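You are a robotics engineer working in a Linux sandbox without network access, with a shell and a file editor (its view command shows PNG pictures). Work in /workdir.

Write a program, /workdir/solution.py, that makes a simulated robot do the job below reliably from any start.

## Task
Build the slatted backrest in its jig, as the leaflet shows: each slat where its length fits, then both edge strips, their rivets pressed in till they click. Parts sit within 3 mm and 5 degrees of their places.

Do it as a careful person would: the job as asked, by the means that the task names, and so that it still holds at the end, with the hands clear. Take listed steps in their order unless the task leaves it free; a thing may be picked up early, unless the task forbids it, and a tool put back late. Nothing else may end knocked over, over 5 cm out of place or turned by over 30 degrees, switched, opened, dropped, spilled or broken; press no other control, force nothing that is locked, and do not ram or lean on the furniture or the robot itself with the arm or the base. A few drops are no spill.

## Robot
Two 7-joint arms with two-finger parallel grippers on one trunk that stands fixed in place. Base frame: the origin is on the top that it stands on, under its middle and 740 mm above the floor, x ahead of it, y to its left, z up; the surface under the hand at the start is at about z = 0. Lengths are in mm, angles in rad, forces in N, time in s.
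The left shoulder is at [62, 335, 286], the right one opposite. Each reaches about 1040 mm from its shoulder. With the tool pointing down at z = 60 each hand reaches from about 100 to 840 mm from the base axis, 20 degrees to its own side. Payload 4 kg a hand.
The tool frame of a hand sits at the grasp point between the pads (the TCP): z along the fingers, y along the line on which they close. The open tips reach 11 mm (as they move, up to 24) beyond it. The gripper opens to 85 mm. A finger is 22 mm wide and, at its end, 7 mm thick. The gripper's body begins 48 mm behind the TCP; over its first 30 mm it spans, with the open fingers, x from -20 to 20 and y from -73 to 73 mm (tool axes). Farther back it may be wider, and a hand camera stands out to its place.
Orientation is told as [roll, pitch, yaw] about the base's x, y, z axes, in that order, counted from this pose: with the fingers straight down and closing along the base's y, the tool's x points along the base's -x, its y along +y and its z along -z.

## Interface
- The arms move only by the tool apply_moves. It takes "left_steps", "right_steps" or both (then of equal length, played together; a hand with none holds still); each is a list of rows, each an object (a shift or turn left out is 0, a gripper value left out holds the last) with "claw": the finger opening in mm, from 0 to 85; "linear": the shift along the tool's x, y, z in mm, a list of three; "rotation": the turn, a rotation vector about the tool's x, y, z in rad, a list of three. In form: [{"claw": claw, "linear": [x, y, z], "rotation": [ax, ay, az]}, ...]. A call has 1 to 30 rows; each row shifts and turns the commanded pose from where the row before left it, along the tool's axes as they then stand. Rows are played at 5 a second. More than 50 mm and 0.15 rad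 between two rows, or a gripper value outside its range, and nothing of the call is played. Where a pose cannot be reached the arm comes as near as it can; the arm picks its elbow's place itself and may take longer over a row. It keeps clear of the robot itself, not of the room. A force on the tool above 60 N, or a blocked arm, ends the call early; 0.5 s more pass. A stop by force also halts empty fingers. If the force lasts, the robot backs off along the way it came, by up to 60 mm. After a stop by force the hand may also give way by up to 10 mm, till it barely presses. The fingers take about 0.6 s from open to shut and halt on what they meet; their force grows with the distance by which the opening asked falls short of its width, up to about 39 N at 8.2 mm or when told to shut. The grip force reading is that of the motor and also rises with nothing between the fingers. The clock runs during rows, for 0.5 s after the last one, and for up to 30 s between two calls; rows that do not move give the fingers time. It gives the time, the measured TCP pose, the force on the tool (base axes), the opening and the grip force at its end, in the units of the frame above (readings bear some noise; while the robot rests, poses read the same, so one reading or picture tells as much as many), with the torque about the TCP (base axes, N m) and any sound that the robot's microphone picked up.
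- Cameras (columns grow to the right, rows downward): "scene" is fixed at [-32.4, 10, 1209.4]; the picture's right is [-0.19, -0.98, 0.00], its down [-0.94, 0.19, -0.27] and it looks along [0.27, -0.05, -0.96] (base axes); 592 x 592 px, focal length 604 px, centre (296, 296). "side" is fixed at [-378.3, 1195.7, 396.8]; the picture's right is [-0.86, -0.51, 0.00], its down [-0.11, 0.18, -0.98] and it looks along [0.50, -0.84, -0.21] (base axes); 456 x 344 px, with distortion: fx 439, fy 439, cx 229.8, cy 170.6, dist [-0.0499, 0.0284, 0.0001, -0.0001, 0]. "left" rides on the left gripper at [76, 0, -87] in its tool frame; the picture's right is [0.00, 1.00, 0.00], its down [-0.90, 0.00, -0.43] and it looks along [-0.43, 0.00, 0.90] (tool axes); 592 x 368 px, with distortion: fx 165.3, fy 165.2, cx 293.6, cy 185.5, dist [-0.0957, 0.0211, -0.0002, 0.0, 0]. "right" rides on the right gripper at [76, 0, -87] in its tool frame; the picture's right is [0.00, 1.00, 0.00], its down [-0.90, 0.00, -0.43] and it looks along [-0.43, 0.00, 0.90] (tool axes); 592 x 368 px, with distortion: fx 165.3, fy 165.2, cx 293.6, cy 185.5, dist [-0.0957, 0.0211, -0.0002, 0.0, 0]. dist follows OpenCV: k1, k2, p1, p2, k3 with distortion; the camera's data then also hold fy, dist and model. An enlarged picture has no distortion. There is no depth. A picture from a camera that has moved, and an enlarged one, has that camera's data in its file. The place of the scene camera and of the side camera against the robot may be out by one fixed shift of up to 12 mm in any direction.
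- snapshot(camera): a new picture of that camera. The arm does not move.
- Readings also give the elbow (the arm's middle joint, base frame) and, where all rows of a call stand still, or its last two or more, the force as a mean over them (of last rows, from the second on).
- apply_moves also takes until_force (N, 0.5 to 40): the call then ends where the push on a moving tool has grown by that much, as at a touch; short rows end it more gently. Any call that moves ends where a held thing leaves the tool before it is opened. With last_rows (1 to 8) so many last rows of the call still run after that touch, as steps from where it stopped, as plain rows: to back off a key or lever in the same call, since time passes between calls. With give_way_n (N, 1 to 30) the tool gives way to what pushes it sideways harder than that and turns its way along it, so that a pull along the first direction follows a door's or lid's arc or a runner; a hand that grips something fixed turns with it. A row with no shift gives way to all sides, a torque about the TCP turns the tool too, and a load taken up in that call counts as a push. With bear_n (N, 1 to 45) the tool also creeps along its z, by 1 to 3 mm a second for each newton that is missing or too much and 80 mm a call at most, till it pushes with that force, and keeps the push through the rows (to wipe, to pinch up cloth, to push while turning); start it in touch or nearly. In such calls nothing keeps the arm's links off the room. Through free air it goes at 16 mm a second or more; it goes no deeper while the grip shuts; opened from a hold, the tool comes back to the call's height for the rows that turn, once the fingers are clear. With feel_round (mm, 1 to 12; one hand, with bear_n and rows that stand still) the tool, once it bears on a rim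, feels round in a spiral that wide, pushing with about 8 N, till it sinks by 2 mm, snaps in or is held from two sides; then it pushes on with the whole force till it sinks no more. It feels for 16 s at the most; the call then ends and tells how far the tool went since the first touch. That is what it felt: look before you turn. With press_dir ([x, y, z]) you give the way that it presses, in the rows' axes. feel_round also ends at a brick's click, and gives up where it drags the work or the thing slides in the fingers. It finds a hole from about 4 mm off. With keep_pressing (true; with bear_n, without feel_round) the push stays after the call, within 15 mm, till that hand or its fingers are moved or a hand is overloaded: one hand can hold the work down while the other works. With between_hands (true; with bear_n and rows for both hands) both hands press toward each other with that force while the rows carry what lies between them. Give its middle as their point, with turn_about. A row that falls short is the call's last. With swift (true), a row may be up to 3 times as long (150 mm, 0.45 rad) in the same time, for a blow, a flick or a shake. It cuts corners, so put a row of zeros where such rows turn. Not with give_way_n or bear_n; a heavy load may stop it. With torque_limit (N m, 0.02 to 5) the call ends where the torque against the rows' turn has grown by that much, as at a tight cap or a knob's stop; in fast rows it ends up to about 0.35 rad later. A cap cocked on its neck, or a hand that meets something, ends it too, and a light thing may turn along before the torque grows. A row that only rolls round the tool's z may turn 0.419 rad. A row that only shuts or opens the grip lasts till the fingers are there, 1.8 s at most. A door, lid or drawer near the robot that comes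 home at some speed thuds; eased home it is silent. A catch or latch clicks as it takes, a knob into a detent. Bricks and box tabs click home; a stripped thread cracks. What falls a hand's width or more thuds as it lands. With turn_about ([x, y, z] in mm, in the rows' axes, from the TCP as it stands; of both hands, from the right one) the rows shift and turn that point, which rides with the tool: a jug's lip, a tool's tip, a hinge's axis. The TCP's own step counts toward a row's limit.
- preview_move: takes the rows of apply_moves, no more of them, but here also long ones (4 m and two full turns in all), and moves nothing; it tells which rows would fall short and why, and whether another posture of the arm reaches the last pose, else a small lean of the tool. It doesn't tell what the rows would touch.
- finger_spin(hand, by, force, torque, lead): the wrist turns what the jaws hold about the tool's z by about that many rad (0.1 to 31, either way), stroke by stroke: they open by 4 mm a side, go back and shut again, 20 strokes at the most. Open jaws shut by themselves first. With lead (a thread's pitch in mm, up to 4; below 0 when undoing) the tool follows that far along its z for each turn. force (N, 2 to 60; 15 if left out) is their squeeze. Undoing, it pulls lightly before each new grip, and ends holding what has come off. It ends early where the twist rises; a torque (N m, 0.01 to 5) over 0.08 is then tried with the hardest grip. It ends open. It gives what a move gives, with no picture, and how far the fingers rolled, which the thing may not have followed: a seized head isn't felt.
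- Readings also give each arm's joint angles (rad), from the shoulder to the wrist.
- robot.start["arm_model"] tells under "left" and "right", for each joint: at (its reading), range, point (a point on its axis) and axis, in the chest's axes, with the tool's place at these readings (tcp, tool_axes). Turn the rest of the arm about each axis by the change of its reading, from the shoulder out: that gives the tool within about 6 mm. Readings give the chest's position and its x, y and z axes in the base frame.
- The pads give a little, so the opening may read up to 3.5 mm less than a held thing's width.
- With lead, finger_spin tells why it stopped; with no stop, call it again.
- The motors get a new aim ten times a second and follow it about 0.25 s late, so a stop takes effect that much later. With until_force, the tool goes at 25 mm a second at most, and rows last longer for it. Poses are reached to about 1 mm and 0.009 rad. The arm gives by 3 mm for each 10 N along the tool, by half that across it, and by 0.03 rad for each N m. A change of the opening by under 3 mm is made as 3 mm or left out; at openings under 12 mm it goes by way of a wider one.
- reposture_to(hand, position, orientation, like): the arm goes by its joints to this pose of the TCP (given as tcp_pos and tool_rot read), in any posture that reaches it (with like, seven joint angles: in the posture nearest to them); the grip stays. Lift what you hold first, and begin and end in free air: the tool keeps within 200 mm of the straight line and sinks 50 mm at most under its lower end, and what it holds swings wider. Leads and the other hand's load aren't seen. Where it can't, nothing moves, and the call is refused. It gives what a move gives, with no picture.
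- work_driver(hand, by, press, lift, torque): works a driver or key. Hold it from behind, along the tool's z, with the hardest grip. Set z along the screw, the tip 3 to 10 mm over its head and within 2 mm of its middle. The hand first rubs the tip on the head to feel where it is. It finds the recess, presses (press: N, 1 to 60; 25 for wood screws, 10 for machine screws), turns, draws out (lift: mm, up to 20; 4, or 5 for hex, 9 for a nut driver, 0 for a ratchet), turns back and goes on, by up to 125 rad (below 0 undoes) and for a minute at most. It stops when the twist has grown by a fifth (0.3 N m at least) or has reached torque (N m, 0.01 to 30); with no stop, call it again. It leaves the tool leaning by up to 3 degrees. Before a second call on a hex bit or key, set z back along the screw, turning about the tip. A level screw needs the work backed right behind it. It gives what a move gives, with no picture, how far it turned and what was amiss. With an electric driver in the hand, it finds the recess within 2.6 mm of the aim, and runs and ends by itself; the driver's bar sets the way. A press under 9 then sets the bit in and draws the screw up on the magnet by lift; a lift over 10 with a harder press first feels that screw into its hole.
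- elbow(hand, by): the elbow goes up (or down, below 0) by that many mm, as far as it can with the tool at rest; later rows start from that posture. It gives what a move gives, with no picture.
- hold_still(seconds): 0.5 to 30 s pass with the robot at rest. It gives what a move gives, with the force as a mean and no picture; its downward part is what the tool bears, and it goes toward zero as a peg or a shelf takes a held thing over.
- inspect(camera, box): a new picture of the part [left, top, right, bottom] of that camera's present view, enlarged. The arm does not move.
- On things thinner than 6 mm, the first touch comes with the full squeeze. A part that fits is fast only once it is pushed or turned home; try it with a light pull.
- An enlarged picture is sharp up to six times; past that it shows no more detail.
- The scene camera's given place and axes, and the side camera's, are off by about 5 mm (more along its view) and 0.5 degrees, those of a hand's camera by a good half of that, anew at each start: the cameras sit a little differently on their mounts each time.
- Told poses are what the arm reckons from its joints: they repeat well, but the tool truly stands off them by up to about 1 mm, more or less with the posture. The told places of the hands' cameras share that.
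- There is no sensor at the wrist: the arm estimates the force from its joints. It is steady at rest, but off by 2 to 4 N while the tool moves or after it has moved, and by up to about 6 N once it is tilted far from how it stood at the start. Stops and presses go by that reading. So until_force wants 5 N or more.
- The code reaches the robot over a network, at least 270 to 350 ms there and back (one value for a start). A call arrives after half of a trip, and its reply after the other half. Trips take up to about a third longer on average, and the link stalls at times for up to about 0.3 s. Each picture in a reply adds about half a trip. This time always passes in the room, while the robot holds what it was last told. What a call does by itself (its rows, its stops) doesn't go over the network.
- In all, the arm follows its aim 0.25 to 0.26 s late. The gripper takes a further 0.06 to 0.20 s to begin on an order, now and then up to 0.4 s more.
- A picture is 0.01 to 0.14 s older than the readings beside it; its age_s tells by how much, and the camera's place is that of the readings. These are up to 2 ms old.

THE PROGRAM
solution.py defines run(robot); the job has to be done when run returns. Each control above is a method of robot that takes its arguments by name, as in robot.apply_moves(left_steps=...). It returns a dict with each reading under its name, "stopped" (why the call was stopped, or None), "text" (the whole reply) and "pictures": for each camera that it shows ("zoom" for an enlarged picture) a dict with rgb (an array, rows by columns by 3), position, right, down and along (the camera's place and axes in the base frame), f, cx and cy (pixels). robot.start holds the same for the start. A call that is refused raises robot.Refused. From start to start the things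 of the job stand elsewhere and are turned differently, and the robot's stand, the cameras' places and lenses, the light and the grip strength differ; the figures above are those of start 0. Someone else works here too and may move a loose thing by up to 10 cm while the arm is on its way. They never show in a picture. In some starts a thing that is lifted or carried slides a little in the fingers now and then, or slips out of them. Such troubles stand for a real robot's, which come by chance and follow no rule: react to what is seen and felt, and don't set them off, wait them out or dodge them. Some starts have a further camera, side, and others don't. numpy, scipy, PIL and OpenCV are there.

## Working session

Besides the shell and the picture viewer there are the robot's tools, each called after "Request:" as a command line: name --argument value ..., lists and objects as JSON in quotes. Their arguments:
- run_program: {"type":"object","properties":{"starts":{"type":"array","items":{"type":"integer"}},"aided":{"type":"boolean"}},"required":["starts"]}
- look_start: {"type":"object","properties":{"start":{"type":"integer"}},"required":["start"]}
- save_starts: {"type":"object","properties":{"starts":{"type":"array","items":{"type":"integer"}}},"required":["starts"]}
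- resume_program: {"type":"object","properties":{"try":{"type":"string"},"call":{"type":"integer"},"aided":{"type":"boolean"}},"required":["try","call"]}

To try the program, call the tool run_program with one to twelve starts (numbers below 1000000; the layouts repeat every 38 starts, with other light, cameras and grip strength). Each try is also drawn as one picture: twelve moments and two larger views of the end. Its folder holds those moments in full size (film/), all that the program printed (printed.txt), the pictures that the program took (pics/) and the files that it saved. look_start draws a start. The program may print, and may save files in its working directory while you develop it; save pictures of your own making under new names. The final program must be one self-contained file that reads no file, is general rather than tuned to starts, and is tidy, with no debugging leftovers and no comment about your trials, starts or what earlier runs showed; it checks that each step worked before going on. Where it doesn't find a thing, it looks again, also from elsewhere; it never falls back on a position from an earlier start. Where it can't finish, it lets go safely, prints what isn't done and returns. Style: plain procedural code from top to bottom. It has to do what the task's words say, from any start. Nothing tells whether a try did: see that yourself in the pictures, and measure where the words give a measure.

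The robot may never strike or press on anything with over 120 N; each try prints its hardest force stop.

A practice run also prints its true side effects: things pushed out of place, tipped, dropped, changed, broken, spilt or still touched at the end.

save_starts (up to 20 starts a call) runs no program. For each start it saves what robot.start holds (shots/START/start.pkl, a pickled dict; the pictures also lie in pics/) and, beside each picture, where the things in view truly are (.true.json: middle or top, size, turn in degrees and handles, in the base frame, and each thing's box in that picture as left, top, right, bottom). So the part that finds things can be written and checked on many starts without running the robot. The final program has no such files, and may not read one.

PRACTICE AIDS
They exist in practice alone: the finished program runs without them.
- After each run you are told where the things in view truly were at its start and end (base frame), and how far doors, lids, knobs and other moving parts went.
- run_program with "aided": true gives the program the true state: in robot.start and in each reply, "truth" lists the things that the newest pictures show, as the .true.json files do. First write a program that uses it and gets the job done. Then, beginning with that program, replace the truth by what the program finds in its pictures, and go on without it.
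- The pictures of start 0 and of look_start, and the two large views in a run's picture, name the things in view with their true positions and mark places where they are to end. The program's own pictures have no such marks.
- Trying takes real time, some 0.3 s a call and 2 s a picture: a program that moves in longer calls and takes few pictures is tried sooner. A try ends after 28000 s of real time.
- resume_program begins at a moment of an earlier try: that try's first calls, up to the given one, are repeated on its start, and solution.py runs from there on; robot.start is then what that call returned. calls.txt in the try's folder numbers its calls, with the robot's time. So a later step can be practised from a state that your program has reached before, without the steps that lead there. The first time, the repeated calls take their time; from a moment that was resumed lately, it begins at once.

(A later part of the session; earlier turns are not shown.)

```bash
cd /workdir; cat src/f_seats.py src/z_run.py
```

```text
# -------------------------------------------------------------------------------- slats and strips

def list_seats():
    """The seats of the slats, the strips and the rivets, each with its part's pose in the frame."""
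    def seat(name, shape, local):
        return SimpleNamespace(name=name, shape=shape, local=local, pose=job.frame @ local, clicked=False)

    slats = [seat(f"slat {k + 1}", slat, pose((POCKET_PITCH * (3 - k), 0, -POCKET_DEPTH), np.pi / 2))
             for k, slat in enumerate(SLATS)]
    strips = [seat(f"strip {k + 1}", STRIP, pose((first + second) / 2, heading_of(first - second)))
              for k, (first, second) in enumerate((HOLES[:2], HOLES[2:]))]
    rivets = [seat(f"rivet {k + 1}", RIVET, pose(hole + (STRIP_THICK + HEAD_THICK / 2) * UP, 0, np.pi / 2))
              for k, hole in enumerate(HOLES)]
    return slats, strips, rivets


def sight_bar(hand, shape, guess, goal):
    """Measure a bar and the frame in close pictures of the bar's ends and of those of its goal."""
    pictures = [photograph(hand, np.vstack([bar_end(shape, where, side) for where in (guess, job.frame @ goal)]))
                for side in (-1, 1)]
    roll = 0.02 if job.arm[hand].load is None else 0.002  # A part may slide between the pads, but not roll.
    spread = (2, 1, 1.5, roll, 0.02, 0.01)
    bar = match_ends(pictures, locate(pictures, shape, guess, spread, 3), spread)
    if bar.share < 0.72 or bar.best_end < 0.7:
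        wide = photograph(hand, apply(guess, shape.points))
        rough = locate([wide], shape, guess, (8, 2, 4, roll, 0.1, 0.02), 14)
        bar = max(bar, locate(pictures, shape, rough.pose, spread, 3), key=quality)
    if bar.share < 0.5:
        raise Setback("the part is not seen where it should be")
    return bar.pose, sight_frame(pictures, job.placed + [bar])


def misfit(shape, where, goal):
    """How far a bar's ends lie from those of its goal, at the most: sideways or along, and above them."""
    ends = box((-shape.length / 2, shape.length / 2), [0], [0])
    errors = apply(where, ends) - apply(goal, ends[::int(np.sign(where[:3, 0] @ goal[:3, 0]) or 1)])
    return abs(errors[:, :2]).max(), errors[:, 2].max()


def is_seated(seat, where):
    """Whether a part with some pose in the frame lies in a seat; a rivet may still stand proud."""
    if seat.shape is RIVET:
        offset = (where - seat.local)[:3, 3]
        return norm(offset[:2]) < 4 and offset[2] < 11 and where[2, 0] < -0.93
    aside, above = misfit(seat.shape, where, seat.local)
    # A slat gets that low only in its pockets, while a strip lies freely within the rim.
    return where[2, 2] > 0.99 and (above < 4.5 and aside < 1.5 if seat.shape is STRIP else above < 2.8 and aside < 7)


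def line_up(hand, goal):
    """Steer the bar in the hand straight above its goal; gives how far off it was, and its height above it."""
    arm = job.arm[hand]
    bar, frame = sight_bar(hand, arm.load.shape, arm.tool @ arm.load.pose, goal)
    arm.load.pose, height = inv(arm.tool) @ bar, (inv(frame) @ bar - goal)[2, 3]
    steer(hand, frame @ moved(goal, height * UP) @ inv(arm.load.pose))
    return misfit(arm.load.shape, inv(frame) @ bar, goal)[0], height


def lay_bar(hand, seat, goal):
    """Lower the bar in the hand into its seat, let go of it and check how it lies."""
    arm, shape = job.arm[hand], seat.shape
    _, height = line_up(hand, goal)
    lower(hand, height - (FRAME_RIM if shape is STRIP else POCKET_DEPTH) - 3)
    for shift in [(0, 0, 0), (0, 0, 0), *ring(0.9, 4)]:
        for _ in range(3):
            aside, height = line_up(hand, moved(goal, shift))
            if aside < 1.2:
                break
        above = arm.aim
        touch(hand, height + 5)
        bar, frame = sight_bar(hand, shape, arm.tool @ arm.load.pose, goal)
        arm.load.pose = inv(arm.tool) @ bar
        if is_seated(seat, inv(frame) @ bar):
            break
        slide(hand, moved(above, max(0, arm.aim[2, 3] + 4 - above[2, 3]) * UP))
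    else:
        job.missed_at = seat.pose[:3, 3]
        raise Setback("the part does not go into its seat")
    part = release(hand, 4 if shape is STRIP else 2.5)
    rise(hand, 15, 5)
    part.pose, frame = sight_bar(hand, shape, part.pose, goal)
    if not is_seated(seat, inv(frame) @ part.pose):
        raise Setback("the part does not lie in its seat")
    forget(part)


# ------------------------------------------------------------------------------------------ rivets

def sight_rivet(hand, seat):
    """Measure the rivet in the hand and its hole in one picture; gives the picture and the hole's middle."""
    arm = job.arm[hand]
    strip = min((thing for thing in job.placed if thing.shape is STRIP),
                key=lambda thing: norm(thing.pose[:3, 3] - seat.pose[:3, 3]))
    hole = apply(strip.pose, [np.sign(apply(inv(strip.pose), seat.pose[:3, 3])[0]) * STRIP_HOLE, 0, STRIP_THICK])
    guess = arm.tool @ arm.load.pose
    picture = photograph(hand, np.vstack([apply(guess, RIVET.points), hole + ring(15, 8)]))
    picture.open |= silhouette(picture, RIVET.pieces[1:], guess, 12)
    fits = []
    for shift, slant in itertools.product((0, 3, -3), (0, 0.25, -0.25, 0.5, -0.5)):
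        turned = arm.tool @ pose(arm.load.pose[:3, 3], 0, slant) @ pose(-arm.load.pose[:3, 3]) @ arm.load.pose
        fits.append(locate([picture], RIVET, turned @ pose((shift, 0, 0)), (1.5, 1.5, 1.5, 1e-6, 0.1, 0.1), 3))
        # Slanting toward the camera or away from it gives much the same outline; the lesser turn is the likelier.
        fits[-1].share -= 0.3 * norm(fits[-1].pose[:3, 0] - guess[:3, 0])
    rivet = max(fits, key=lambda fit: fit.share)
    if rivet.share < 0.7:
        raise Setback("the rivet does not sit in the fingers as it should")
    arm.load.pose = inv(arm.tool) @ rivet.pose
    seen = locate_near([picture], STRIP, strip.pose, (1.5, 1.5, 0.01, 0.002, 0.002, 0.005), [rivet])
    if min(seen.share, seen.best_end) < 0.4:
        raise Setback("the strip's hole is not seen")
    return picture, apply(seen.pose @ inv(strip.pose), hole)


def probe(hand, tool, floor):
    """Lift the tool a little, move it over the place of a pose and go down to a height or till it touches."""
    arm = job.arm[hand]
    rise(hand, 2.5)
    steer(hand, moved(tool, (arm.tool[2, 3] - tool[2, 3]) * UP))
    touch(hand, arm.aim[2, 3] - floor)


def insert_rivet(hand, seat):
    """Stand the rivet in the hand in its hole. A touch beside the hole shows where its tip truly is."""
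    arm, tip = job.arm[hand], np.array([HEAD_THICK / 2 + SHANK, 0, 0])
    for height in (15, 6):
        _, hole = sight_rivet(hand, seat)
        rivet = arm.tool @ arm.load.pose
        beside = 7 * unit(arm.tool[:3, 1] * [1, 1, 0])
        beside *= np.sign(beside @ (job.frame[:3, 3] - hole))
        upright = nudge(np.r_[0, 0, 0, np.cross(rivet[:3, 0], -UP)])
        steer(hand, pose(hole + beside + height * UP) @ upright @ pose(-apply(rivet, tip)) @ arm.tool)
    if not touch(hand, 12):
        raise Setback("the rivet's tip does not find the strip")
    surface = arm.tool[2, 3]
    for _ in range(4):
        picture, hole = sight_rivet(hand, seat)
        standing = ground_points(picture, project(picture, apply(arm.tool @ arm.load.pose, tip)), hole[2])[0]
        target = moved(arm.tool, hole - standing)
        probe(hand, target, surface - 12)
        if surface - arm.tool[2, 3] > 4.5:
            break
    else:
        raise Setback("the rivet does not go into the strip")
    # Where the two holes are not in line, the rivet draws the strip about till it finds the frame's.
    for shift in FEELING_PLACES:
        if surface - arm.tool[2, 3] > STRIP_THICK + 1:
            break
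        probe(hand, moved(target, job.frame[:3, :2] @ shift), surface - 12)
    else:
        raise Setback("the rivet does not go into the frame")
    hole += (arm.tool - target)[:3, 3] * [1, 1, 0]
    part = release(hand, 8)
    part.pose = pose(hole + 5.5 * UP, 0, np.pi / 2)
    slide(hand, moved(arm.aim, 10 * UP - 15 * arm.aim[:3, 2]), 6)
    lift_clear(hand)
    if fit_in_hole([photograph(hand, hole + ring(25, 4))], hole).share < 0.8:
        raise Setback("the rivet does not stand in its hole")
    forget(part)


def press_rivet(seat):
    """Push a rivet that stands in its hole home with the shut finger tips, till it clicks."""
    top = seat.pose[:3, 3] + (HEAD_THICK / 2 + DOME) * UP
    behind_tips, headings = pose((0, 0, -tip_reach(0))), np.arange(16) * np.pi / 8
    options = [SimpleNamespace(cost=4 * abs(lean), hand=hand, tool=tool_pose(top, heading, lean) @ behind_tips)
               for hand, heading, lean in itertools.product(job.calibrated, headings, (0, 0.18, -0.18, 0.36, -0.36))]
    maps = obstacles(seat)
    job.attempt = push = cheapest(options, lambda option, allowed: pose_cost(option.hand, option.tool, 0, None, maps))
    if push is None:
        raise Setback("no hand reaches the rivet")
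    hand, arm = push.hand, job.arm[push.hand]
    set_fingers(hand, 0)
    approach(hand, push.tool)
    clicks = job.clicks
    lower(hand, arm.tool[2, 3] - push.tool[2, 3] - 12)
    idle = note(job.robot.hold_still(seconds=0.5))[hand + "_contact_force"][2]
    touch(hand, 16)
    with contextlib.suppress(Setback):  # The click may come just as the force limit stops the arm.
        for _ in range(20):
            if job.clicks > clicks or arm.force[2] - idle > 49:
                break
            slide(hand, moved(arm.aim, -2 * UP), rest=1)
    slide(hand, moved(arm.aim, (arm.tool[2, 3] - arm.aim[2, 3] + 15) * UP), 6)
    if job.clicks == clicks:
        raise Setback("the rivet did not click")
    seat.clicked = True
# ---------------------------------------------------------------------------------------- the job

def begin(robot):
    """Raise both hands, map the table, find the frame, calibrate the cameras and list the parts."""
    vars(job).update(robot=robot, arm={hand: SimpleNamespace(load=None) for hand in HANDS}, camera={}, table_tone={},
                     mount={hand: np.eye(4) for hand in HANDS}, calibrated=[], frame=None, jig={}, loose=[], placed=[],
                     attempt=None, setbacks=[], missed_at=None, blanks=[], spots=[], parking=False, clicks=0,
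                     stands=list(SHOULDER.values()), table=np.zeros((MAP_SIZE[1] // 4, MAP_SIZE[0] // 4), np.uint8),
                     tops=TALL, gauged=[], jolts=0)
    note(robot.start)
    pictures = []
    for hand in HANDS:
        arm = job.arm[hand]
        arm.aim = arm.tool
        job.camera[hand] = inv(arm.tool) @ told_pose(robot.start["pictures"][hand])
        job.stands.append(arm.tool[:3, 3])
        rise(hand, max(0, 340 - arm.tool[2, 3]), 30)
        pictures.append(photograph(hand))
    map_room(pictures)
    job.frame = find_frame(pictures)
    pictures = []
    for x in (330, 440):
        pictures += scan_table(x, 427)
        job.frame = find_frame(pictures)
        if job.frame is not None:
            break
    else:
        raise Setback("the frame is nowhere to be seen")
    find_parts(pictures)
    map_room([])
    for hand in HANDS[::-1] * 2:
        if hand not in job.calibrated and norm((job.frame[:3, 3] - SHOULDER[hand])[:2]) < 720:
            with contextlib.suppress(Setback):
                calibrate(hand)
    if not job.calibrated:
        raise Setback("no camera could be calibrated")
    job.loose = []
    find_parts(pictures)
    map_room([])


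def reposition(thing, maps):
    """Tip a part over or move it, so that it can be gripped for its seat."""
    if push := best_tipping(thing, maps):
        tip_over(thing, push)
    elif grip := best_grip(thing, shifting_grips(thing), maps):
        take(thing, grip)
        set_down(grip.hand)
    elif all(norm(middle_of(thing) - place) > 60 for place in job.gauged):
        job.gauged.append(middle_of(thing))
        gauge_obstacles(middle_of(thing))
    else:
        thing.ends = 0.0
        job.blanks.append(thing)
        raise Setback("no hand gets a grip on the part")


def fill_seat(seat):
    """Fetch a part for a seat. Put it in, or first bring it into a better position."""
    seat.pose = job.frame @ seat.local
    thing = min(search(seat.shape), key=lambda thing: (thing.shape is not seat.shape,
                                                       norm(middle_of(thing) - seat.pose[:3, 3]) - 300 * thing.share))
    on_frame = norm((middle_of(thing) - job.frame[:3, 3])[:2]) < 150
    if not is_sure(thing) or (thing.shape is not RIVET and (on_frame or not np.allclose(thing.pose[:3, 2], UP))):
        thing = examine(thing)
    if thing.shape is not seat.shape and is_measured(thing):
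        job.blanks.append(thing)
        raise Setback("it is another slat")
    if thing.shape is seat.shape and thing.share > 0.6 and is_seated(seat, inv(job.frame) @ thing.pose):
        forget(thing)
        job.placed.append(seat)
        return
    maps = obstacles(thing)
    grip = best_grip(thing, seating_grips(thing), maps, seat) if is_measured(thing) else None
    if grip is None or grip.total > 6:
        reposition(thing, maps)
        return
    take(thing, grip)
    hand = grip.hand
    job.attempt = seating = best_seating(hand, job.arm[hand].load, seat, maps)
    approach(hand, seating.tool)
    if seat.shape is RIVET:
        insert_rivet(hand, seat)
    else:
        lay_bar(hand, seat, seating.goal)
    seat.pose = job.frame @ seat.local
    job.placed.append(seat)


def review(seats):
    """Look over bars that were put in their seats; those that are seen there no longer count as missing."""
    pictures = look_twice(apply(job.frame, ring(60, 4)), 300, apply(job.frame, frame_outline(-10, 0)))
    frame = sight_frame(pictures, job.placed)
    for seat in seats:
        fit = locate(pictures, seat.shape, frame @ seat.local, (2, 2, 2, 0.02, 0.01, 0.01), 3)
        aside, above = misfit(seat.shape, inv(frame) @ fit.pose, seat.local)
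        if fit.share < 0.5 or aside > 2.5 or above > 4:
            job.placed = [other for other in job.placed if other is not seat]
            job.missed_at = seat.pose[:3, 3]


def recover():
    """After a setback: remember the pose that failed, lay down what is held and lift the hands."""
    for hand in HANDS * 3:
        if job.attempt is not None:
            job.setbacks.append(job.attempt)
            job.attempt = None
        with contextlib.suppress(Setback):
            lift_clear(hand)
            if job.arm[hand].load is not None:
                set_down(hand)


def work_through(seats, is_done, step):
    """Repeat a step on each seat till it is done; give up after many tries or once the arms were often stopped."""
    for seat in seats:
        trouble = "the part could not be gripped well"
        for _ in range(30):
            if is_done(seat) or job.jolts > 8:
                break
            job.attempt = None
            try:
                step(seat)
            except Setback as setback:
                trouble = setback
                recover()
        if not is_done(seat):
            raise Setback(f"{seat.name}: {trouble}")


def is_filled(seat):
    return any(thing is seat for thing in job.placed)


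def lay_all(seats):
    """Put bars in their seats, and go on only once they are all seen to lie there."""
    for _ in range(3):
        work_through(seats, is_filled, fill_seat)
        with contextlib.suppress(Setback):
            review(seats)
        if all(map(is_filled, seats)):
            job.loose = [thing for thing in job.loose if thing.shape.colour != seats[0].shape.colour]
            return
    raise Setback("the parts do not stay in their seats")


def stand_clear(hand):
    """Lay down on the spot what the hand may still hold, and take the hand well away from the work."""
    arm = job.arm[hand]
    with contextlib.suppress(Setback):
        if arm.load is not None:
            lower(hand, arm.tool[2, 3])
            release(hand, 8)
    with contextlib.suppress(Setback):
        lift_clear(hand)
        if arm.tool[2, 3] < 200:
            rise(hand, 80)
            for tool in parking_places(hand)[:1]:
                travel(hand, tool)


def run(robot):
    slats = strips = rivets = []
    try:
        begin(robot)
        slats, strips, rivets = list_seats()
        lay_all(slats)
        lay_all(strips)
        work_through(rivets, is_filled, fill_seat)
        job.loose = []
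        work_through(rivets, lambda seat: seat.clicked, press_rivet)
        print("The backrest is built.")
    except Exception as trouble:
        undone = [seat.name for seat in slats + strips if not is_filled(seat)]
        undone += [seat.name for seat in rivets if not seat.clicked]
        print(f"The backrest is not finished ({trouble}). Not done: {', '.join(undone) or 'all of it'}.")
    for hand in HANDS:
        stand_clear(hand)
```

```bash
cd /workdir; cat src/b_motion.py
```

```text
# ------------------------------------------------------------------------------ the arms' geometry

def posture(hand, tool):
    """Joint turns that reach a tool pose with the elbow straight up and the wrist bent downward, or None."""
    wrist = tool[:3, 3] - WRIST * tool[:3, 2] - SHOULDER[hand]
    cosine = (wrist @ wrist - UPPER_ARM ** 2 - FOREARM ** 2) / (2 * UPPER_ARM * FOREARM)
    if abs(cosine) >= 1:
        return None
    bend, azimuth = np.arccos(cosine), heading_of(wrist)
    lift = np.arctan2(norm(wrist[:2]), wrist[2]) - np.arctan2(FOREARM * np.sin(bend), UPPER_ARM + FOREARM * cosine)
    turn = pose(heading=azimuth, pitch=lift + bend)[:3, :3].T @ tool[:3, :3] * [-1, -1, 1]
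    twist, flex = heading_of(turn[:, 2]), np.arccos(np.clip(turn[2, 2], -1, 1))
    spin = np.arctan2(turn[2, 1], -turn[2, 0])
    joints = np.array([azimuth, lift, 0, bend, twist, flex, spin])
    return joints if (JOINT_LOW < joints).all() and (joints < JOINT_HIGH).all() else None


def strain(joints):
    """How awkward a posture is: a straight or fully bent wrist, a folded or stretched elbow."""
    return (4 * max(0, 0.35 - joints[5]) + 3 * max(0, joints[5] - 1.6) + 3 * max(0, joints[3] - 2.35)
            + 3 * max(0, 0.9 - joints[3]) + 2 * max(0, abs(joints[6]) - 2.5))


def arm_places(hand, joints):
    """For rows of joint turns: points along the arm's links, the TCPs and the tool's axes."""
    upper = Rotation.from_euler("ZY", joints[:, :2])
    fore = upper * Rotation.from_euler("ZY", joints[:, 2:4])
    last = fore * Rotation.from_euler("ZYZ", joints[:, 4:])
    elbow = SHOULDER[hand] + upper.apply(UPPER_ARM * UP)
    wrist = elbow + fore.apply(FOREARM * UP)
    tcp = wrist + last.apply(WRIST * UP)
    links = np.concatenate([np.linspace(a, b, 6, axis=1) for a, b in (
        (SHOULDER[hand], elbow), (elbow, wrist), (wrist, wrist + 0.45 * (tcp - wrist)))], 1)
    return links, tcp, last.as_matrix() * [-1, -1, 1]


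def point_cloud(pieces, step):
    return np.vstack([np.linspace(a, b, int(norm(b - a) / step) + 2)
                      for piece in pieces for a, b in itertools.combinations(piece, 2)])


@functools.lru_cache(maxsize=None)
def hand_cloud(opening, step):
    """Points on the hand in the tool frame; step is their spacing on the fingers."""
    gripper = gripper_pieces(opening)
    body = [box((63, 98), (-18, 18), (-115, -80)), box((-55, -29), (-20, 20), (-122, -84)),
            box((0, 82), (-46, 46), (-168, -138))]
    rings = [ring(radius, 24) + z * UP for radius, z in ((39, -90), (39, -115), (47, -140), (47, -180))]
    return np.vstack([point_cloud(gripper[:4], step), point_cloud(gripper[4:] + body, 4 * step), *rings])


# ---------------------------------------------------------------------------------- the height map

def cells(points):
    places = np.round(points[..., :2] - MAP_ORIGIN).astype(int)
    return np.clip(places[..., 1], 0, MAP_SIZE[1] - 1), np.clip(places[..., 0], 0, MAP_SIZE[0] - 1)


def part_heights(margin, skip=None):
    """The height of the jig and the parts on each square millimetre, all widened by margin."""
    bodies = [(thing.shape, thing.pose) for thing in job.loose + job.placed if thing is not skip]
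    if job.frame is not None:
        bodies.append((FRAME, job.frame))
    heights = np.full(MAP_SIZE[::-1], TABLE, np.float32)
    for piece in sorted((apply(where, piece) for shape, where in bodies for piece in shape.pieces),
                        key=lambda piece: piece[:, 2].max()):
        fill(heights, piece[:, :2] - MAP_ORIGIN, float(piece[:, 2].max()))
    return cv2.dilate(heights, disc(margin))


def height_map(margin, skip=None):
    return np.maximum(part_heights(margin, skip), job.room)


def headroom(points, heights):
    """How far the lowest of the points stays above the map."""
    return (points[..., 2] - heights[cells(points)]).min()


def link_room(hand, links):
    """For each posture, by how much the arm's links keep off tall things and off the other arm's shoulder."""
    links = links[:, 3:]
    above = links[..., 2] - LINK_RADIUS - job.room_for_links[cells(links)]
    aside = norm((links - SHOULDER[other_hand(hand)])[..., :2], axis=2) - ARM_GAP
    return np.minimum(above, aside).min(1)


def links_clear(hand, links):
    """Whether the links keep off tall things and off the other arm, or at least get no nearer than at first."""
    other = other_hand(hand)
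    theirs, tcp, _ = arm_places(other, job.arm[other].joints[None])
    gaps = norm(links[:, :, None] - np.vstack([theirs[0], tcp]), axis=3).min((1, 2)) - ARM_GAP
    return all(room.min() > min(0, room[0] - 3) for room in (gaps, link_room(hand, links)))


def other_hand(hand):
    return HANDS[1 - HANDS.index(hand)]


def moving_cloud(opening, load=None):
    cloud = hand_cloud(round(opening), 8)
    return cloud if load is None else np.vstack([cloud, apply(load.pose, load.shape.points)])


def travel_map():
    """Heights to stay above in free moves; low things that went unseen are cleared as well."""
    return np.maximum(height_map(8), 30) + 6


def hover_over(hand, tool, cloud, heights):
    """The lowest pose straight above a tool pose from which the arm can travel, or None."""
    rise = max(0.0, 3 - headroom(apply(tool, cloud), heights))
    hover = moved(tool, rise * UP)
    postures = [posture(hand, tool), posture(hand, hover)]
    if rise > 110 or any(joints is None for joints in postures):
        return None
    return hover if link_room(hand, arm_places(hand, np.array(postures))[0]).min() > 25 else None


# ------------------------------------------------------------------------------------------ motion

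def note(reply):
    """Keep a reply's readings."""
    for hand in HANDS:
        if hand + "_tcp_pos" in reply:
            arm = job.arm[hand]
            arm.tool = pose(reply[hand + "_tcp_pos"], *reply[hand + "_tool_rot"][::-1]) @ FLIP
            arm.joints = SIGNS[hand] * reply[hand + "_joint angles"]
            arm.opening, arm.squeeze = reply[hand + "_gripper_width"], reply[hand + "_grasp_force"]
            arm.force = np.array(reply[hand + "_contact_force"])
    job.clicks += any(line.startswith("heard") and ("snap" in line or "click" in line)
                      for line in reply["text"].splitlines())
    return reply


def check_load(hand, reply):
    """Raise a setback if the part in the hand has slipped out or turned over."""
    arm, load = job.arm[hand], job.arm[hand].load
    if load is None:
        return
    if "left the tool" in (reply["stopped"] or "") or (arm.opening < 2.5 and load.shape is not RIVET):
        job.missed_at, job.attempt, arm.load = (arm.tool @ load.pose)[:3, 3], None, None
        raise Setback("the part slipped out of the fingers")
    if arm.opening < min(0.6 * load.width, load.width - 3):
        load.width = arm.opening
        if load.shape is RIVET:  # It may be gone, or it may have slid up behind the pads.
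            job.missed_at = (arm.tool @ load.pose)[:3, 3]
            load.pose = inv(tool_pose(tip_reach(0) * UP, 0)) @ pose(HEAD_RADIUS * UP, 0, RIVET_SLANT)
        raise Setback("the part turned in the fingers")


def check_move(hand, reply):
    """Raise a setback if a move has lost the part or was stopped, other than by a touch that was asked for."""
    arm, halted = job.arm[hand], reply["stopped"] and "as was asked" not in reply["stopped"]
    if halted or norm(arm.aim[:3, 3] - arm.tool[:3, 3]) > 25:
        arm.aim = arm.tool
    check_load(hand, reply)
    if halted:
        job.jolts += 1
        raise Setback("the arm was stopped on its way")


def slide(hand, target, step=15.0, rest=0, **options):
    """Move the tool straight to a pose. Gives the last reply; its "stopped" tells of a touch."""
    arm = job.arm[hand]
    start = arm.aim
    change = inv(start) @ target
    turn = Rotation.from_matrix(change[:3, :3]).as_rotvec()
    count = int(max(1, np.ceil(norm(change[:3, 3]) / step), np.ceil(norm(turn) / 0.1)))
    rows = [{"linear": (change[:3, 3] @ nudge(np.r_[0, 0, 0, turn * i / count])[:3, :3] / count).tolist(),
             "rotation": (turn / count).tolist()} for i in range(count)] + [{}] * rest
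    arm.aim = target
    for first in range(0, len(rows), 30):
        reply = note(job.robot.apply_moves(**{hand + "_steps": rows[first:first + 30]}, **options))
        if reply["stopped"]:
            line = target[:3, 3] - start[:3, 3]
            share = np.clip((arm.tool[:3, 3] - start[:3, 3]) @ line / max(line @ line, 1e-6), 0, 1)
            arm.aim = start @ nudge(share * np.r_[change[:3, 3], turn])
            break
    check_move(hand, reply)
    return reply


def rise(hand, height, step=15.0):
    return slide(hand, moved(job.arm[hand].aim, height * UP), step)


def steer(hand, tool):
    """Move the tool a short way to a pose, and take up as much as can be of the arm's dead band."""
    arm = job.arm[hand]
    if norm(tool[:3, :3] - arm.tool[:3, :3]) > 0.07:
        if posture(hand, tool) is None or headroom(apply(tool, moving_cloud(arm.opening)), height_map(1)) < 1:
            raise Setback("there is no room to turn the hand")
    slide(hand, tool, 8)
    for tolerance in (0.3, 0.35, 0.4, 0.5, 0.6):
        shift = apply(tool, 35 * UP) - apply(arm.tool, 35 * UP)
        turn = Rotation.from_matrix(arm.tool[:3, :3].T @ tool[:3, :3]).as_rotvec()
        turn[abs(turn) < 0.005] = 0
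        if norm(shift[:2]) < tolerance and not turn.any():
            break
        slide(hand, moved(arm.aim, 0.6 * shift) @ nudge(np.r_[0, 0, 0, 0.5 * turn]))


def lower(hand, depth):
    """Go down by some way, but stop at whatever is met; tells whether there was something."""
    return bool(slide(hand, moved(job.arm[hand].aim, -depth * UP), 5, until_force=10)["stopped"])


def touch(hand, depth):
    """Go down slowly, by some way at the most; tells whether something was touched."""
    return bool(slide(hand, moved(job.arm[hand].aim, -depth * UP), 1.2, until_force=6)["stopped"])


def set_fingers(hand, opening):
    """Open or shut the empty fingers in free air."""
    lift_clear(hand)
    if abs(job.arm[hand].opening - opening) > 1:
        note(job.robot.apply_moves(**{hand + "_steps": [{"claw": float(opening)}]}))


def swing_is_clear(hand, first, second, cloud, heights, leeway):
    """Whether the even turn of all joints from one posture to another touches nothing.

    A hand that starts just inside the margin round a tall thing may graze it with leeway more of its points.
    """
    joints = np.linspace(first, second, int(abs(second - first).sum() / 0.04) + 3)
    links, tcp, axes = arm_places(hand, joints)
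    line = np.linspace(tcp[0], tcp[-1], len(tcp))
    if norm(tcp - line, axis=1).max() > 170 or tcp[:, 2].min() < line[:, 2].min() - 35:
        return False
    points = cloud @ axes.transpose(0, 2, 1) + tcp[:, None]
    under = heights[cells(points)]
    spare = (points[..., 2] - np.minimum(under, LOW)).min(1)
    grazing = ((under > LOW) & (points[..., 2] < under)).sum(1)
    return (spare.min() >= min(0, spare[0] - 1) and grazing.max() <= grazing[0] + leeway * (grazing[0] > 0)
            and links_clear(hand, links))


def waypoints(hand, start, goal):
    """Tool poses by way of which the arm may get from one pose to another."""
    ends = [job.arm[hand].joints, posture(hand, goal)]
    poses = [moved(end, height * UP) for end in (start, goal) for height in (10, 25, 45, 80, 150, 260)]
    azimuths = [ends[0][0], ends[1][0], (ends[0][0] + ends[1][0]) / 2, 0.0]
    spins = [ends[0][6], ends[1][6], -np.pi / 2, 0.0, np.pi / 2]
    for azimuth, spin, radius, z in itertools.product(azimuths, spins, (265, 340, 420), (90, 130, 220, 340)):
        at = SHOULDER[hand] * [1, 1, 0] + radius * towards(azimuth) + z * UP
        poses.append(tool_pose(at, azimuth - spin))
    return poses


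def plan(hand, goal, barred, leeway):
    """The tool poses of a free route to a goal, found by a best-first search, or None.

    barred lists pairs of postures between which the robot has refused to move; moves like those are avoided.
    """
    arm = job.arm[hand]
    cloud, heights = moving_cloud(arm.opening, arm.load), travel_map()
    stops = [(arm.tool, arm.joints), (goal, posture(hand, goal))]
    for tool in waypoints(hand, arm.tool, goal):
        joints = posture(hand, tool)
        if joints is not None and headroom(apply(tool, cloud), heights) > 0:
            stops.append((tool, joints))
    joints = np.array([stop[1] for stop in stops])
    costs = abs(joints[:, None] - joints).max(2) + 0.2 * abs(joints[:, None] - joints).sum(2) + 0.3
    if arm.load is not None:
        costs += np.array([max(0, stop[0][2, 3] - goal[2, 3]) / 80 for stop in stops])  # Parts are carried low.
    queue, reached = [(0.0, 0.0, [0])], set()
    for _ in range(6000):
        if not queue:
            break
        _, cost, route = heapq.heappop(queue)
        here = route[-1]
        if here in reached:
            continue
        move = joints[route[-2:]]
        if here and (any(abs(move - refused).max() < 0.1 * np.ptp(refused, axis=0).max() for refused in barred)
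                     or not swing_is_clear(hand, *move, cloud, heights, leeway)):
            continue
        if here == 1:
            return [stops[i] for i in route[1:]]
        reached.add(here)
        for step in set(range(len(stops))) - reached:
            total = cost + costs[here, step]
            heapq.heappush(queue, (total + (step != 1) * costs[step, 1], total, route + [step]))
    return None


def lift_clear(hand):
    """Raise the hand and its load above all that lies below them, or, right beside a tall thing, above the low ones."""
    arm = job.arm[hand]
    points, heights = apply(arm.aim, moving_cloud(arm.opening, arm.load)), travel_map()
    need = 3 - headroom(points, heights)
    if need > 120:
        need = 3 - headroom(points, np.minimum(heights, LOW))
    if need > 2:
        rise(hand, need)


def travel(hand, goal):
    """Take the hand to a pose in free air by a route that touches nothing."""
    arm = job.arm[hand]
    lift_clear(hand)
    make_room(other_hand(hand), hand, goal)
    barred = []
    while len(barred) < 6:
        route = plan(hand, goal, barred, 25) or plan(hand, goal, barred, 250)
        if route is None:
            break
        for tool, joints in route:
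            try:
                reply = note(job.robot.reposture_to(
                    hand=hand, position=tool[:3, 3].tolist(), like=(SIGNS[hand] * joints).tolist(),
                    orientation=Rotation.from_matrix((tool @ FLIP)[:3, :3]).as_euler("xyz").tolist()))
            except job.robot.Refused:
                barred.append(np.array([arm.joints, joints]))
                break
            arm.aim = tool
            check_move(hand, reply)
        else:
            return
    raise Setback("no free route")


def approach(hand, tool):
    """Take the hand, with whatever it holds, to right above a pose."""
    arm = job.arm[hand]
    hover = hover_over(hand, tool, moving_cloud(arm.opening, arm.load), travel_map())
    if hover is None:
        raise Setback("there is no room for the hand")
    travel(hand, hover)


def parking_places(hand):
    """Free poses high up near an arm's foot, from straight ahead of it round to its own side."""
    cloud, heights = moving_cloud(job.arm[hand].opening), travel_map()
    tools = [tool_pose(SHOULDER[hand] * [1, 1, 0] + 265 * towards(azimuth) + 340 * UP, azimuth)
             for azimuth in np.radians(np.arange(0, 91, 15)) * np.sign(SHOULDER[hand][1])]
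    return [tool for tool in tools if hover_over(hand, tool, cloud, heights) is not None]


def make_room(hand, worker, goal):
    """Swing an idle arm outward if it stands near the way of the other one."""
    way = np.linspace(job.arm[worker].joints, posture(worker, goal), 5)
    links, tcp, _ = arm_places(worker, way)
    busy = np.vstack([links.reshape(-1, 3), tcp])

    def distance(joints):
        links, tcp, _ = arm_places(hand, joints[None])
        return norm(np.vstack([links[0], tcp])[:, None] - busy, axis=2).min()

    if job.parking or distance(job.arm[hand].joints) > 330:
        return
    options = [(min(distance(posture(hand, tool)), 450) - 10 * abs(heading_of(tool[:3, 0])), tool)
               for tool in parking_places(hand)]
    gap, tool = max(options, key=lambda option: option[0], default=(0, None))
    if gap > distance(job.arm[hand].joints) + 20:
        job.parking = True
        try:
            travel(hand, tool)
        finally:
            job.parking = False
```

```bash
cd /workdir; grep -n "^def " src/d_find.py src/c_vision.py; cat dev/ed.py dev/resume.py dev/build.py; cat dev/hooks.py
```

```text
src/d_find.py:3:def cheapest(options, judge):
src/d_find.py:16:def look(points, height, hands=HANDS, wish=lambda tool, eye: 0.0, showing=None):
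src/d_find.py:55:def setbacks_at(hand, tool):
src/d_find.py:61:def look_twice(points, height, showing=None):
src/d_find.py:70:def from_above(picture, image, z):
src/d_find.py:77:def map_room(pictures):
src/d_find.py:100:def gauge_obstacles(point):
src/d_find.py:114:def scan_table(x, height):
src/d_find.py:131:def find_frame(pictures):
src/d_find.py:151:def calibrate(hand):
src/d_find.py:167:def fit_mount(pictures, close_up):
src/d_find.py:191:def sight_frame(pictures, hidden_by):
src/d_find.py:213:def patches(picture, mask, z, thinnest):
src/d_find.py:228:def over_table(picture, mask, z):
src/d_find.py:235:def bar_colour(picture, shape):
src/d_find.py:239:def bar_patches(picture, shape):
src/d_find.py:247:def rolls_of(shape):
src/d_find.py:252:def resting(shape, where, heights):
src/d_find.py:257:def on_table(shape, where):
src/d_find.py:261:def evidence(picture, shape, known):
src/d_find.py:272:def coverage(picture, image, shape, poses):
src/d_find.py:281:def hunt(pictures, shape, others):
src/d_find.py:319:def missing_slats():
src/d_find.py:323:def slat_of_length(length):
src/d_find.py:327:def is_sure(fit):
src/d_find.py:331:def quality(fit):
src/d_find.py:335:def fit_slat(pictures, shape, guess, others):
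src/d_find.py:348:def fit_bar(pictures, shape, guesses, others):
src/d_find.py:365:def nearest_pictures(pictures, point):
src/d_find.py:372:def lies_at(thing, centre, heading):
src/d_find.py:380:def is_among(thing, things):
src/d_find.py:385:def heights_with(things):
src/d_find.py:392:def nearest_first(pictures, find):
src/d_find.py:398:def find_bars(pictures):
src/d_find.py:422:def find_parts(pictures):
src/d_find.py:437:def middle_of(thing):
src/d_find.py:441:def rivet_patches(picture, known):
src/d_find.py:460:def forget(thing):
src/d_find.py:464:def rivet_guesses(picture, near, pitches):
src/d_find.py:486:def fit_in_hole(pictures, hole):
src/d_find.py:492:def fit_rivet(pictures, thing, heights):
src/d_find.py:517:def greyness(picture, thing):
src/d_find.py:522:def examine_rivet(thing, others):
src/d_find.py:528:def is_measured(fit):
src/d_find.py:533:def examine_bar(thing, others):
src/d_find.py:554:def examine(thing):
src/d_find.py:567:def search(shape):
src/c_vision.py:3:def told_pose(shot):
src/c_vision.py:9:def view_of(picture):
src/c_vision.py:14:def pixels(picture, points):
src/c_vision.py:19:def project(picture, points):
src/c_vision.py:23:def ground_points(picture, places, z):
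src/c_vision.py:30:def sample(image, places, smooth=True):
src/c_vision.py:36:def fill(mask, corners, value=1):
src/c_vision.py:41:def silhouette(picture, pieces, where, grow=0):
src/c_vision.py:51:def disc(radius):
src/c_vision.py:56:def tones(rgb):
src/c_vision.py:62:def table_tone(rgb):
src/c_vision.py:70:def colour_maps(rgb, table):
src/c_vision.py:88:def develop(hand, shot, tool, opening):
src/c_vision.py:103:def visible_edges(picture, shape, view, mask):
src/c_vision.py:128:def find_edges(picture, colour, places, normals, lip, reach):
src/c_vision.py:151:def fit_outlines(sights, spread, reaches, changes=0.0):
src/c_vision.py:183:def locate(pictures, shape, guess, spread, reach, hidden_by=()):
src/c_vision.py:204:def locate_near(pictures, shape, guess, spread, hidden_by=()):
src/c_vision.py:214:def match_ends(pictures, fit, spread, hidden_by=()):
src/c_vision.py:223:def same_colour(shape, things):
src/c_vision.py:227:def uncovered(picture, things):
src/c_vision.py:235:def photograph(hand, points=None, margin=6):
import glob
def sub(old, new):
    hits=[f for f in sorted(glob.glob('/workdir/src/?_*.py')) if old in open(f).read()]
    assert len(hits)==1 and open(hits[0]).read().count(old)==1, (hits, old)
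    t=open(hits[0]).read(); open(hits[0],'w').write(t.replace(old,new))
def redef(name, text):
    import re
    for f in sorted(glob.glob('/workdir/src/?_*.py')):
        t=open(f).read(); m=re.search(r'^def '+name+r'\(.*?(?=\n\n\n\S|\Z)',t,re.S|re.M)
        if m:
            new=t[:m.start()]+text.strip('\n')+t[m.end():]
            new=re.sub(r'\n{4,}','\n\n\n',new).rstrip('\n')+'\n'; open(f,'w').write(new); return
    raise KeyError(name)
# python dev/resume.py RUN CALL : writes dev/_state.py (job state for resume_program)
import pickle,sys,glob,zlib,base64,re,numpy as np
from scipy.spatial.transform import Rotation
run,call=sys.argv[1],int(sys.argv[2])
d=pickle.load(open(f'/workdir/runs/{run}/job{call:04d}.pkl','rb'))
d['lens']={h:dict(d['lens'][h],rgb=np.zeros(np.shape(d['lens'][h]['rgb']),np.uint8)) for h in ('left','right')}
if 'jig' not in d:
    d['jig']={}
    for h,v in re.findall(r'calibrated (\w+) .*frame \[(.*)\]',open(f'/workdir/runs/{run}/log.txt').read()):
        v=np.array(v.split(),float); T=np.eye(4); T[:3,:3]=Rotation.from_euler('ZYX',np.radians(v[3:])).as_matrix(); T[:3,3]=v[:3]; d['jig'][h]=T
d.setdefault('jolts',0); d.setdefault('spots',[]); d.setdefault('tops',280.); d.setdefault('gauged',[]); d['call']=call
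call=d['call']=max(int(l.split()[0]) for l in open(f'/workdir/runs/{run}/calls.txt') if l[0].isdigit() and float(l.split()[1])<=d['now']+0.01); print('resume at call',call)
blob=base64.b85encode(zlib.compress(pickle.dumps(d,4))).decode()
open('/workdir/dev/_state.py','w').write(f'''
import zlib as _z, base64 as _b
_S = _pk.loads(_z.decompress(_b.b85decode({blob!r})))
def _shape(n): return RIVET if n == 'rivet' else STRIP if n == 'strip' else SLATS[int(n[4])]
_list_seats = list_seats
def list_seats(): return _seats
_lay_all = lay_all
def lay_all(seats):
    if not all(s.name in _S['placed'] for s in seats): _lay_all(seats)
def begin(robot):
    global _seats
    robot.start['pictures'] = _S['lens']; _n[0] = _S['n']; _calls[0] = _S['call']
    vars(job).update({{k: v for k, v in _S.items() if k not in ('lens', 'n', 'call')}}, robot=robot, attempt=None)
    job.loose = [SimpleNamespace(**dict(x, shape=_shape(x['shape']))) for x in _S['loose']]
    job.blanks = [SimpleNamespace(**dict(x, shape=_shape(x['shape']))) for x in _S['blanks'] if isinstance(x, dict)]
    _seats = _list_seats(); job.placed = [s for s in sum(_seats, []) if s.name in _S['placed']]
    for s in _seats[2]: s.clicked = s.name in _S.get('clicked', ())
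    map_room([]); note(robot.hold_still(seconds=0.5))
''')
print(len(blob), 'bytes; placed', d['placed'])
import sys,glob
parts=sorted(glob.glob('/workdir/src/?_*.py'))
text='\n\n'.join(open(f).read() for f in parts)
for f in sys.argv[1:]: text+='\n\n'+open(f'/workdir/dev/{f}.py').read()
compile(text,'solution.py','exec'); open('/workdir/solution.py','w').write(text); print(len(text.split('\n')),'lines')
# ---- development hooks (not part of the final program)
import pickle as _pk, time as _time
np.set_printoptions(precision=2, suppress=True, linewidth=190)
_log = open('log.txt', 'a'); _n = [0]
def log(*a):
    print(*a, file=_log, flush=True)
def desc(T): return np.r_[T[:3, 3], np.degrees(Rotation.from_matrix(T[:3, :3]).as_euler('ZYX'))]
_develop = develop
def develop(hand, shot, tool, opening):
    p = _develop(hand, shot, tool, opening); p.n = _n[0]; _n[0] += 1
    ok, jpg = cv2.imencode('.png', shot['rgb'][..., ::-1])
    _pk.dump(dict({k: v for k, v in shot.items() if k != 'rgb'}, png=jpg, hand=hand, tool=tool, opening=opening, mount=job.mount[hand],
                  tone=job.table_tone[hand], cal=hand in job.calibrated), open(f'p{p.n:03d}.pkl', 'wb'))
    return p
_note = note
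def note(reply):
    _note(reply); job.now = reply.get('time_s', getattr(job, 'now', 0))
    extra = [l for l in reply.get('text', '').split('\n') if l and not l.startswith(('stops so far', 'left_', 'right_', 'chest', 'time', 'right joints', 'left joints', 'zoom'))]
    if extra and 'zoom' not in reply.get('pictures', {}): log('   reply', job.now, extra)
    return reply
def _wrap(name, after=None):
    f = globals()[name]
    def g(*a, **k):
        t = _time.process_time()
        try: r = f(*a, **k)
        except Setback as e:
            log('!!', name, 'Setback:', e, 'pic', _n[0], 't', job.now); raise
        if after: after(r, _time.process_time() - t, *a, **k)
        return r
    globals()[name] = g
def _name(sh): return 'rivet' if sh is RIVET else 'strip' if sh is STRIP else 'frame' if sh is FRAME else f'slat{[s is sh for s in SLATS].index(True)}'
def _parts(r, t, *a, **k):
    for x in job.loose: log('  part', _name(x.shape), desc(x.pose), round(getattr(x, 'share', -1), 2), round(getattr(x, 'ends', -1), 2))
    _save()
def _save():
    cv2.imwrite('room.png', np.clip(np.maximum(height_map(0), 0)[::2, ::2] ** 0.5 * 12, 0, 255).astype(np.uint8))
    _pk.dump(dict(table=job.table, stands=job.stands, frame=job.frame, mount=job.mount, tone=job.table_tone, camera=job.camera, calibrated=job.calibrated,
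                  loose=[(_name(x.shape), x.pose) for x in job.loose], placed=[(_name(x.shape), x.pose) for x in job.placed],
                  lens={h: {k: v for k, v in job.robot.start['pictures'][h].items()} for h in HANDS}), open(f'state{_n[0]:03d}.pkl', 'wb'))
_wrap('find_parts', _parts)
_wrap('find_frame', lambda r, t, *a: log('frame', None if r is None else desc(r), round(t, 1)))
_wrap('calibrate', lambda r, t, h: log('calibrated', h, desc(job.mount[h]), 'frame', desc(job.frame)))
_wrap('look', lambda r, t, *a, **k: log(' look', r.hand, 'pic', r.n, desc(r.tool), job.arm[r.hand].joints, 'cpu', round(t, 1), 't', job.now))
_wrap('plan', lambda r, t, h, *a: (r is None or len(r) > 1 or t > 1) and log('  plan', h, r and [desc(x[0]).round() for x in r], round(t, 1)))
_wrap('travel')
def _fmt(o): return None if o is None else f"{o.hand} cost {o.cost:.1f}/{o.total:.1f} {desc(o.tool)} open {getattr(o,'opening',0):.0f}"
_locate = locate
def locate(pictures, shape, guess, spread, reach, hidden_by=()):
    r = _locate(pictures, shape, guess, spread, reach, hidden_by)
    _fits.append(([p.n for p in pictures], _name(shape), guess, r.pose, r.share, r.ends))
    if getattr(job, 'verbose', 0) and shape is not FRAME: log('    fit', _name(shape), 'pics', [p.n for p in pictures], desc(r.pose), 'moved', desc(inv(guess) @ r.pose), f'{r.share:.2f}/{r.ends:.2f}')
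    return r
_fits = []
def _verbose(name, level):
    f = globals()[name]
    def g(*a, **k):
        old, job.verbose = getattr(job, 'verbose', 0), level
        try: return f(*a, **k)
        finally: job.verbose = old
    globals()[name] = g
for _f in ('review', 'look_again', 'sight_bar', 'sight_rivet', 'insert_rivet'): _verbose(_f, 1)
_verbose('locate_near', 0)
_wrap('locate_near', lambda r, t, p, sh, g, *a: log('    fit', _name(sh), 'pics', [x.n for x in p], desc(r.pose), 'moved', desc(inv(g) @ r.pose), f'{r.share:.2f}/{r.best_end:.2f}'))
_wrap('examine', lambda r, t, x: log('examined', _name(r.shape), desc(r.pose), f'{r.share:.2f}/{r.ends:.2f}', 'cpu', round(t, 1)))
_wrap('take', lambda r, t, x, g: log('took', _name(x.shape), _fmt(g), 'width', job.arm[g.hand].opening, job.arm[g.hand].squeeze, 't', job.now))
_wrap('set_down', lambda r, t, h: log('set down', _fmt(job.attempt), desc(job.loose[-1].pose), 'cpu', round(t, 1), 't', job.now))
_wrap('misfit', lambda r, t, sh, a, b: log('   misfit', np.array(r), desc(inv(b) @ a)))
_wrap('touch', lambda r, t, h, d: log('   touch', r, job.arm[h].tool[:3, 3], job.arm[h].force))
_wrap('press_rivet', lambda r, t, s: log('pressed', s.name, _fmt(job.attempt), 't', job.now))
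_wrap('review', lambda r, t, s: log('reviewed', [x.name for x in s if not is_filled(x)]))
_wrap('sight_frame', lambda r, t, *a: log('   frame', desc(r), round(t, 1)))
_press = press_rivet
def press_rivet(seat):
    log('== press', seat.name, 'pic', _n[0], 'call', _calls[0], 't', job.now); _snap()
    try: _press(seat)
    except Setback as e:
        log('!!!!', seat.name, e); _events.append(f'press {seat.name}: {e}')
        if sum(e.startswith('press') for e in _events) > 5: raise _Abort()
        raise
_fill = fill_seat
def fill_seat(seat):
    if sum(e.startswith(seat.name) for e in _events) >= 7 or _calls[0] > 1300: raise _Abort()
    log('==', seat.name, 'pic', _n[0], 'call', _calls[0], 't', job.now); _snap()
    try: _fill(seat)
    except Setback as e:
        log('!!!!', seat.name, e, 'pic', _n[0], 't', job.now); _events.append(f'{seat.name}: {e}'); raise
_events = []; _calls = [0]
class _Abort(Exception): pass
def _snap():
    _save(); _pk.dump(_fits, open('fits.pkl', 'wb'))
    d = {k: v for k, v in vars(job).items() if k not in ('robot', 'room', 'room_for_links', 'attempt', 'loose', 'placed', 'setbacks', 'blanks')}
    d.update(blanks=[dict(vars(x), shape=_name(x.shape)) for x in job.blanks], loose=[dict(vars(x), shape=_name(x.shape)) for x in job.loose], placed=[x.name for x in job.placed],
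             setbacks=[SimpleNamespace(hand=x.hand, tool=x.tool) for x in job.setbacks], lens=job.robot.start['pictures'], n=_n[0])
    _pk.dump(d, open(f'job{_calls[0]:04d}.pkl', 'wb'))
class _Count:
    def __init__(s, r): s.__dict__['r'] = r
    def __getattr__(s, k):
        v = getattr(s.r, k)
        if k in ('start', 'Refused'): return v
        def g(*a, **kw):
            _calls[0] += 1
            try: return v(*a, **kw)
            except s.r.Refused as e: _calls[0] -= 1; log('   refused', k, str(e)[:200]); raise
        return g
_run = run
def run(robot):
    t = _time.time()
    try: _run(_Count(robot))
    except _Abort: print('ABORTED')
    finally:
        _snap(); print('events', '; '.join(e.replace('the part ', '').replace(' out of the fingers', '')[:40] for e in _events), 'clicks', job.clicks, round(_time.time() - t), 's real', round(_time.process_time()), 'cpu')
_wrap('tip_over', lambda r, t, x, p: log('tipped', desc(x.pose), _fmt(p), 't', job.now))
_wrap('gauge_obstacles', lambda r, t, p: log('gauged', p, 't', job.now))
_slide = slide
def slide(hand, target, step=15.0, rest=0, **options):
    r = _slide(hand, target, step, rest, **options)
    if 'bear_n' in options: log('   bear', job.arm[hand].tool[:3, 3], job.arm[hand].force)
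    return r
_steer = steer
def steer(hand, tool):
    a = norm(tool[:3, :3] - job.arm[hand].tool[:3, :3]) / 1.414
    if a > 0.045: log('   big turn', round(np.degrees(a), 1), desc(tool))
    try: _steer(hand, tool)
    except Setback as e:
        log('!! steer', e); raise
```

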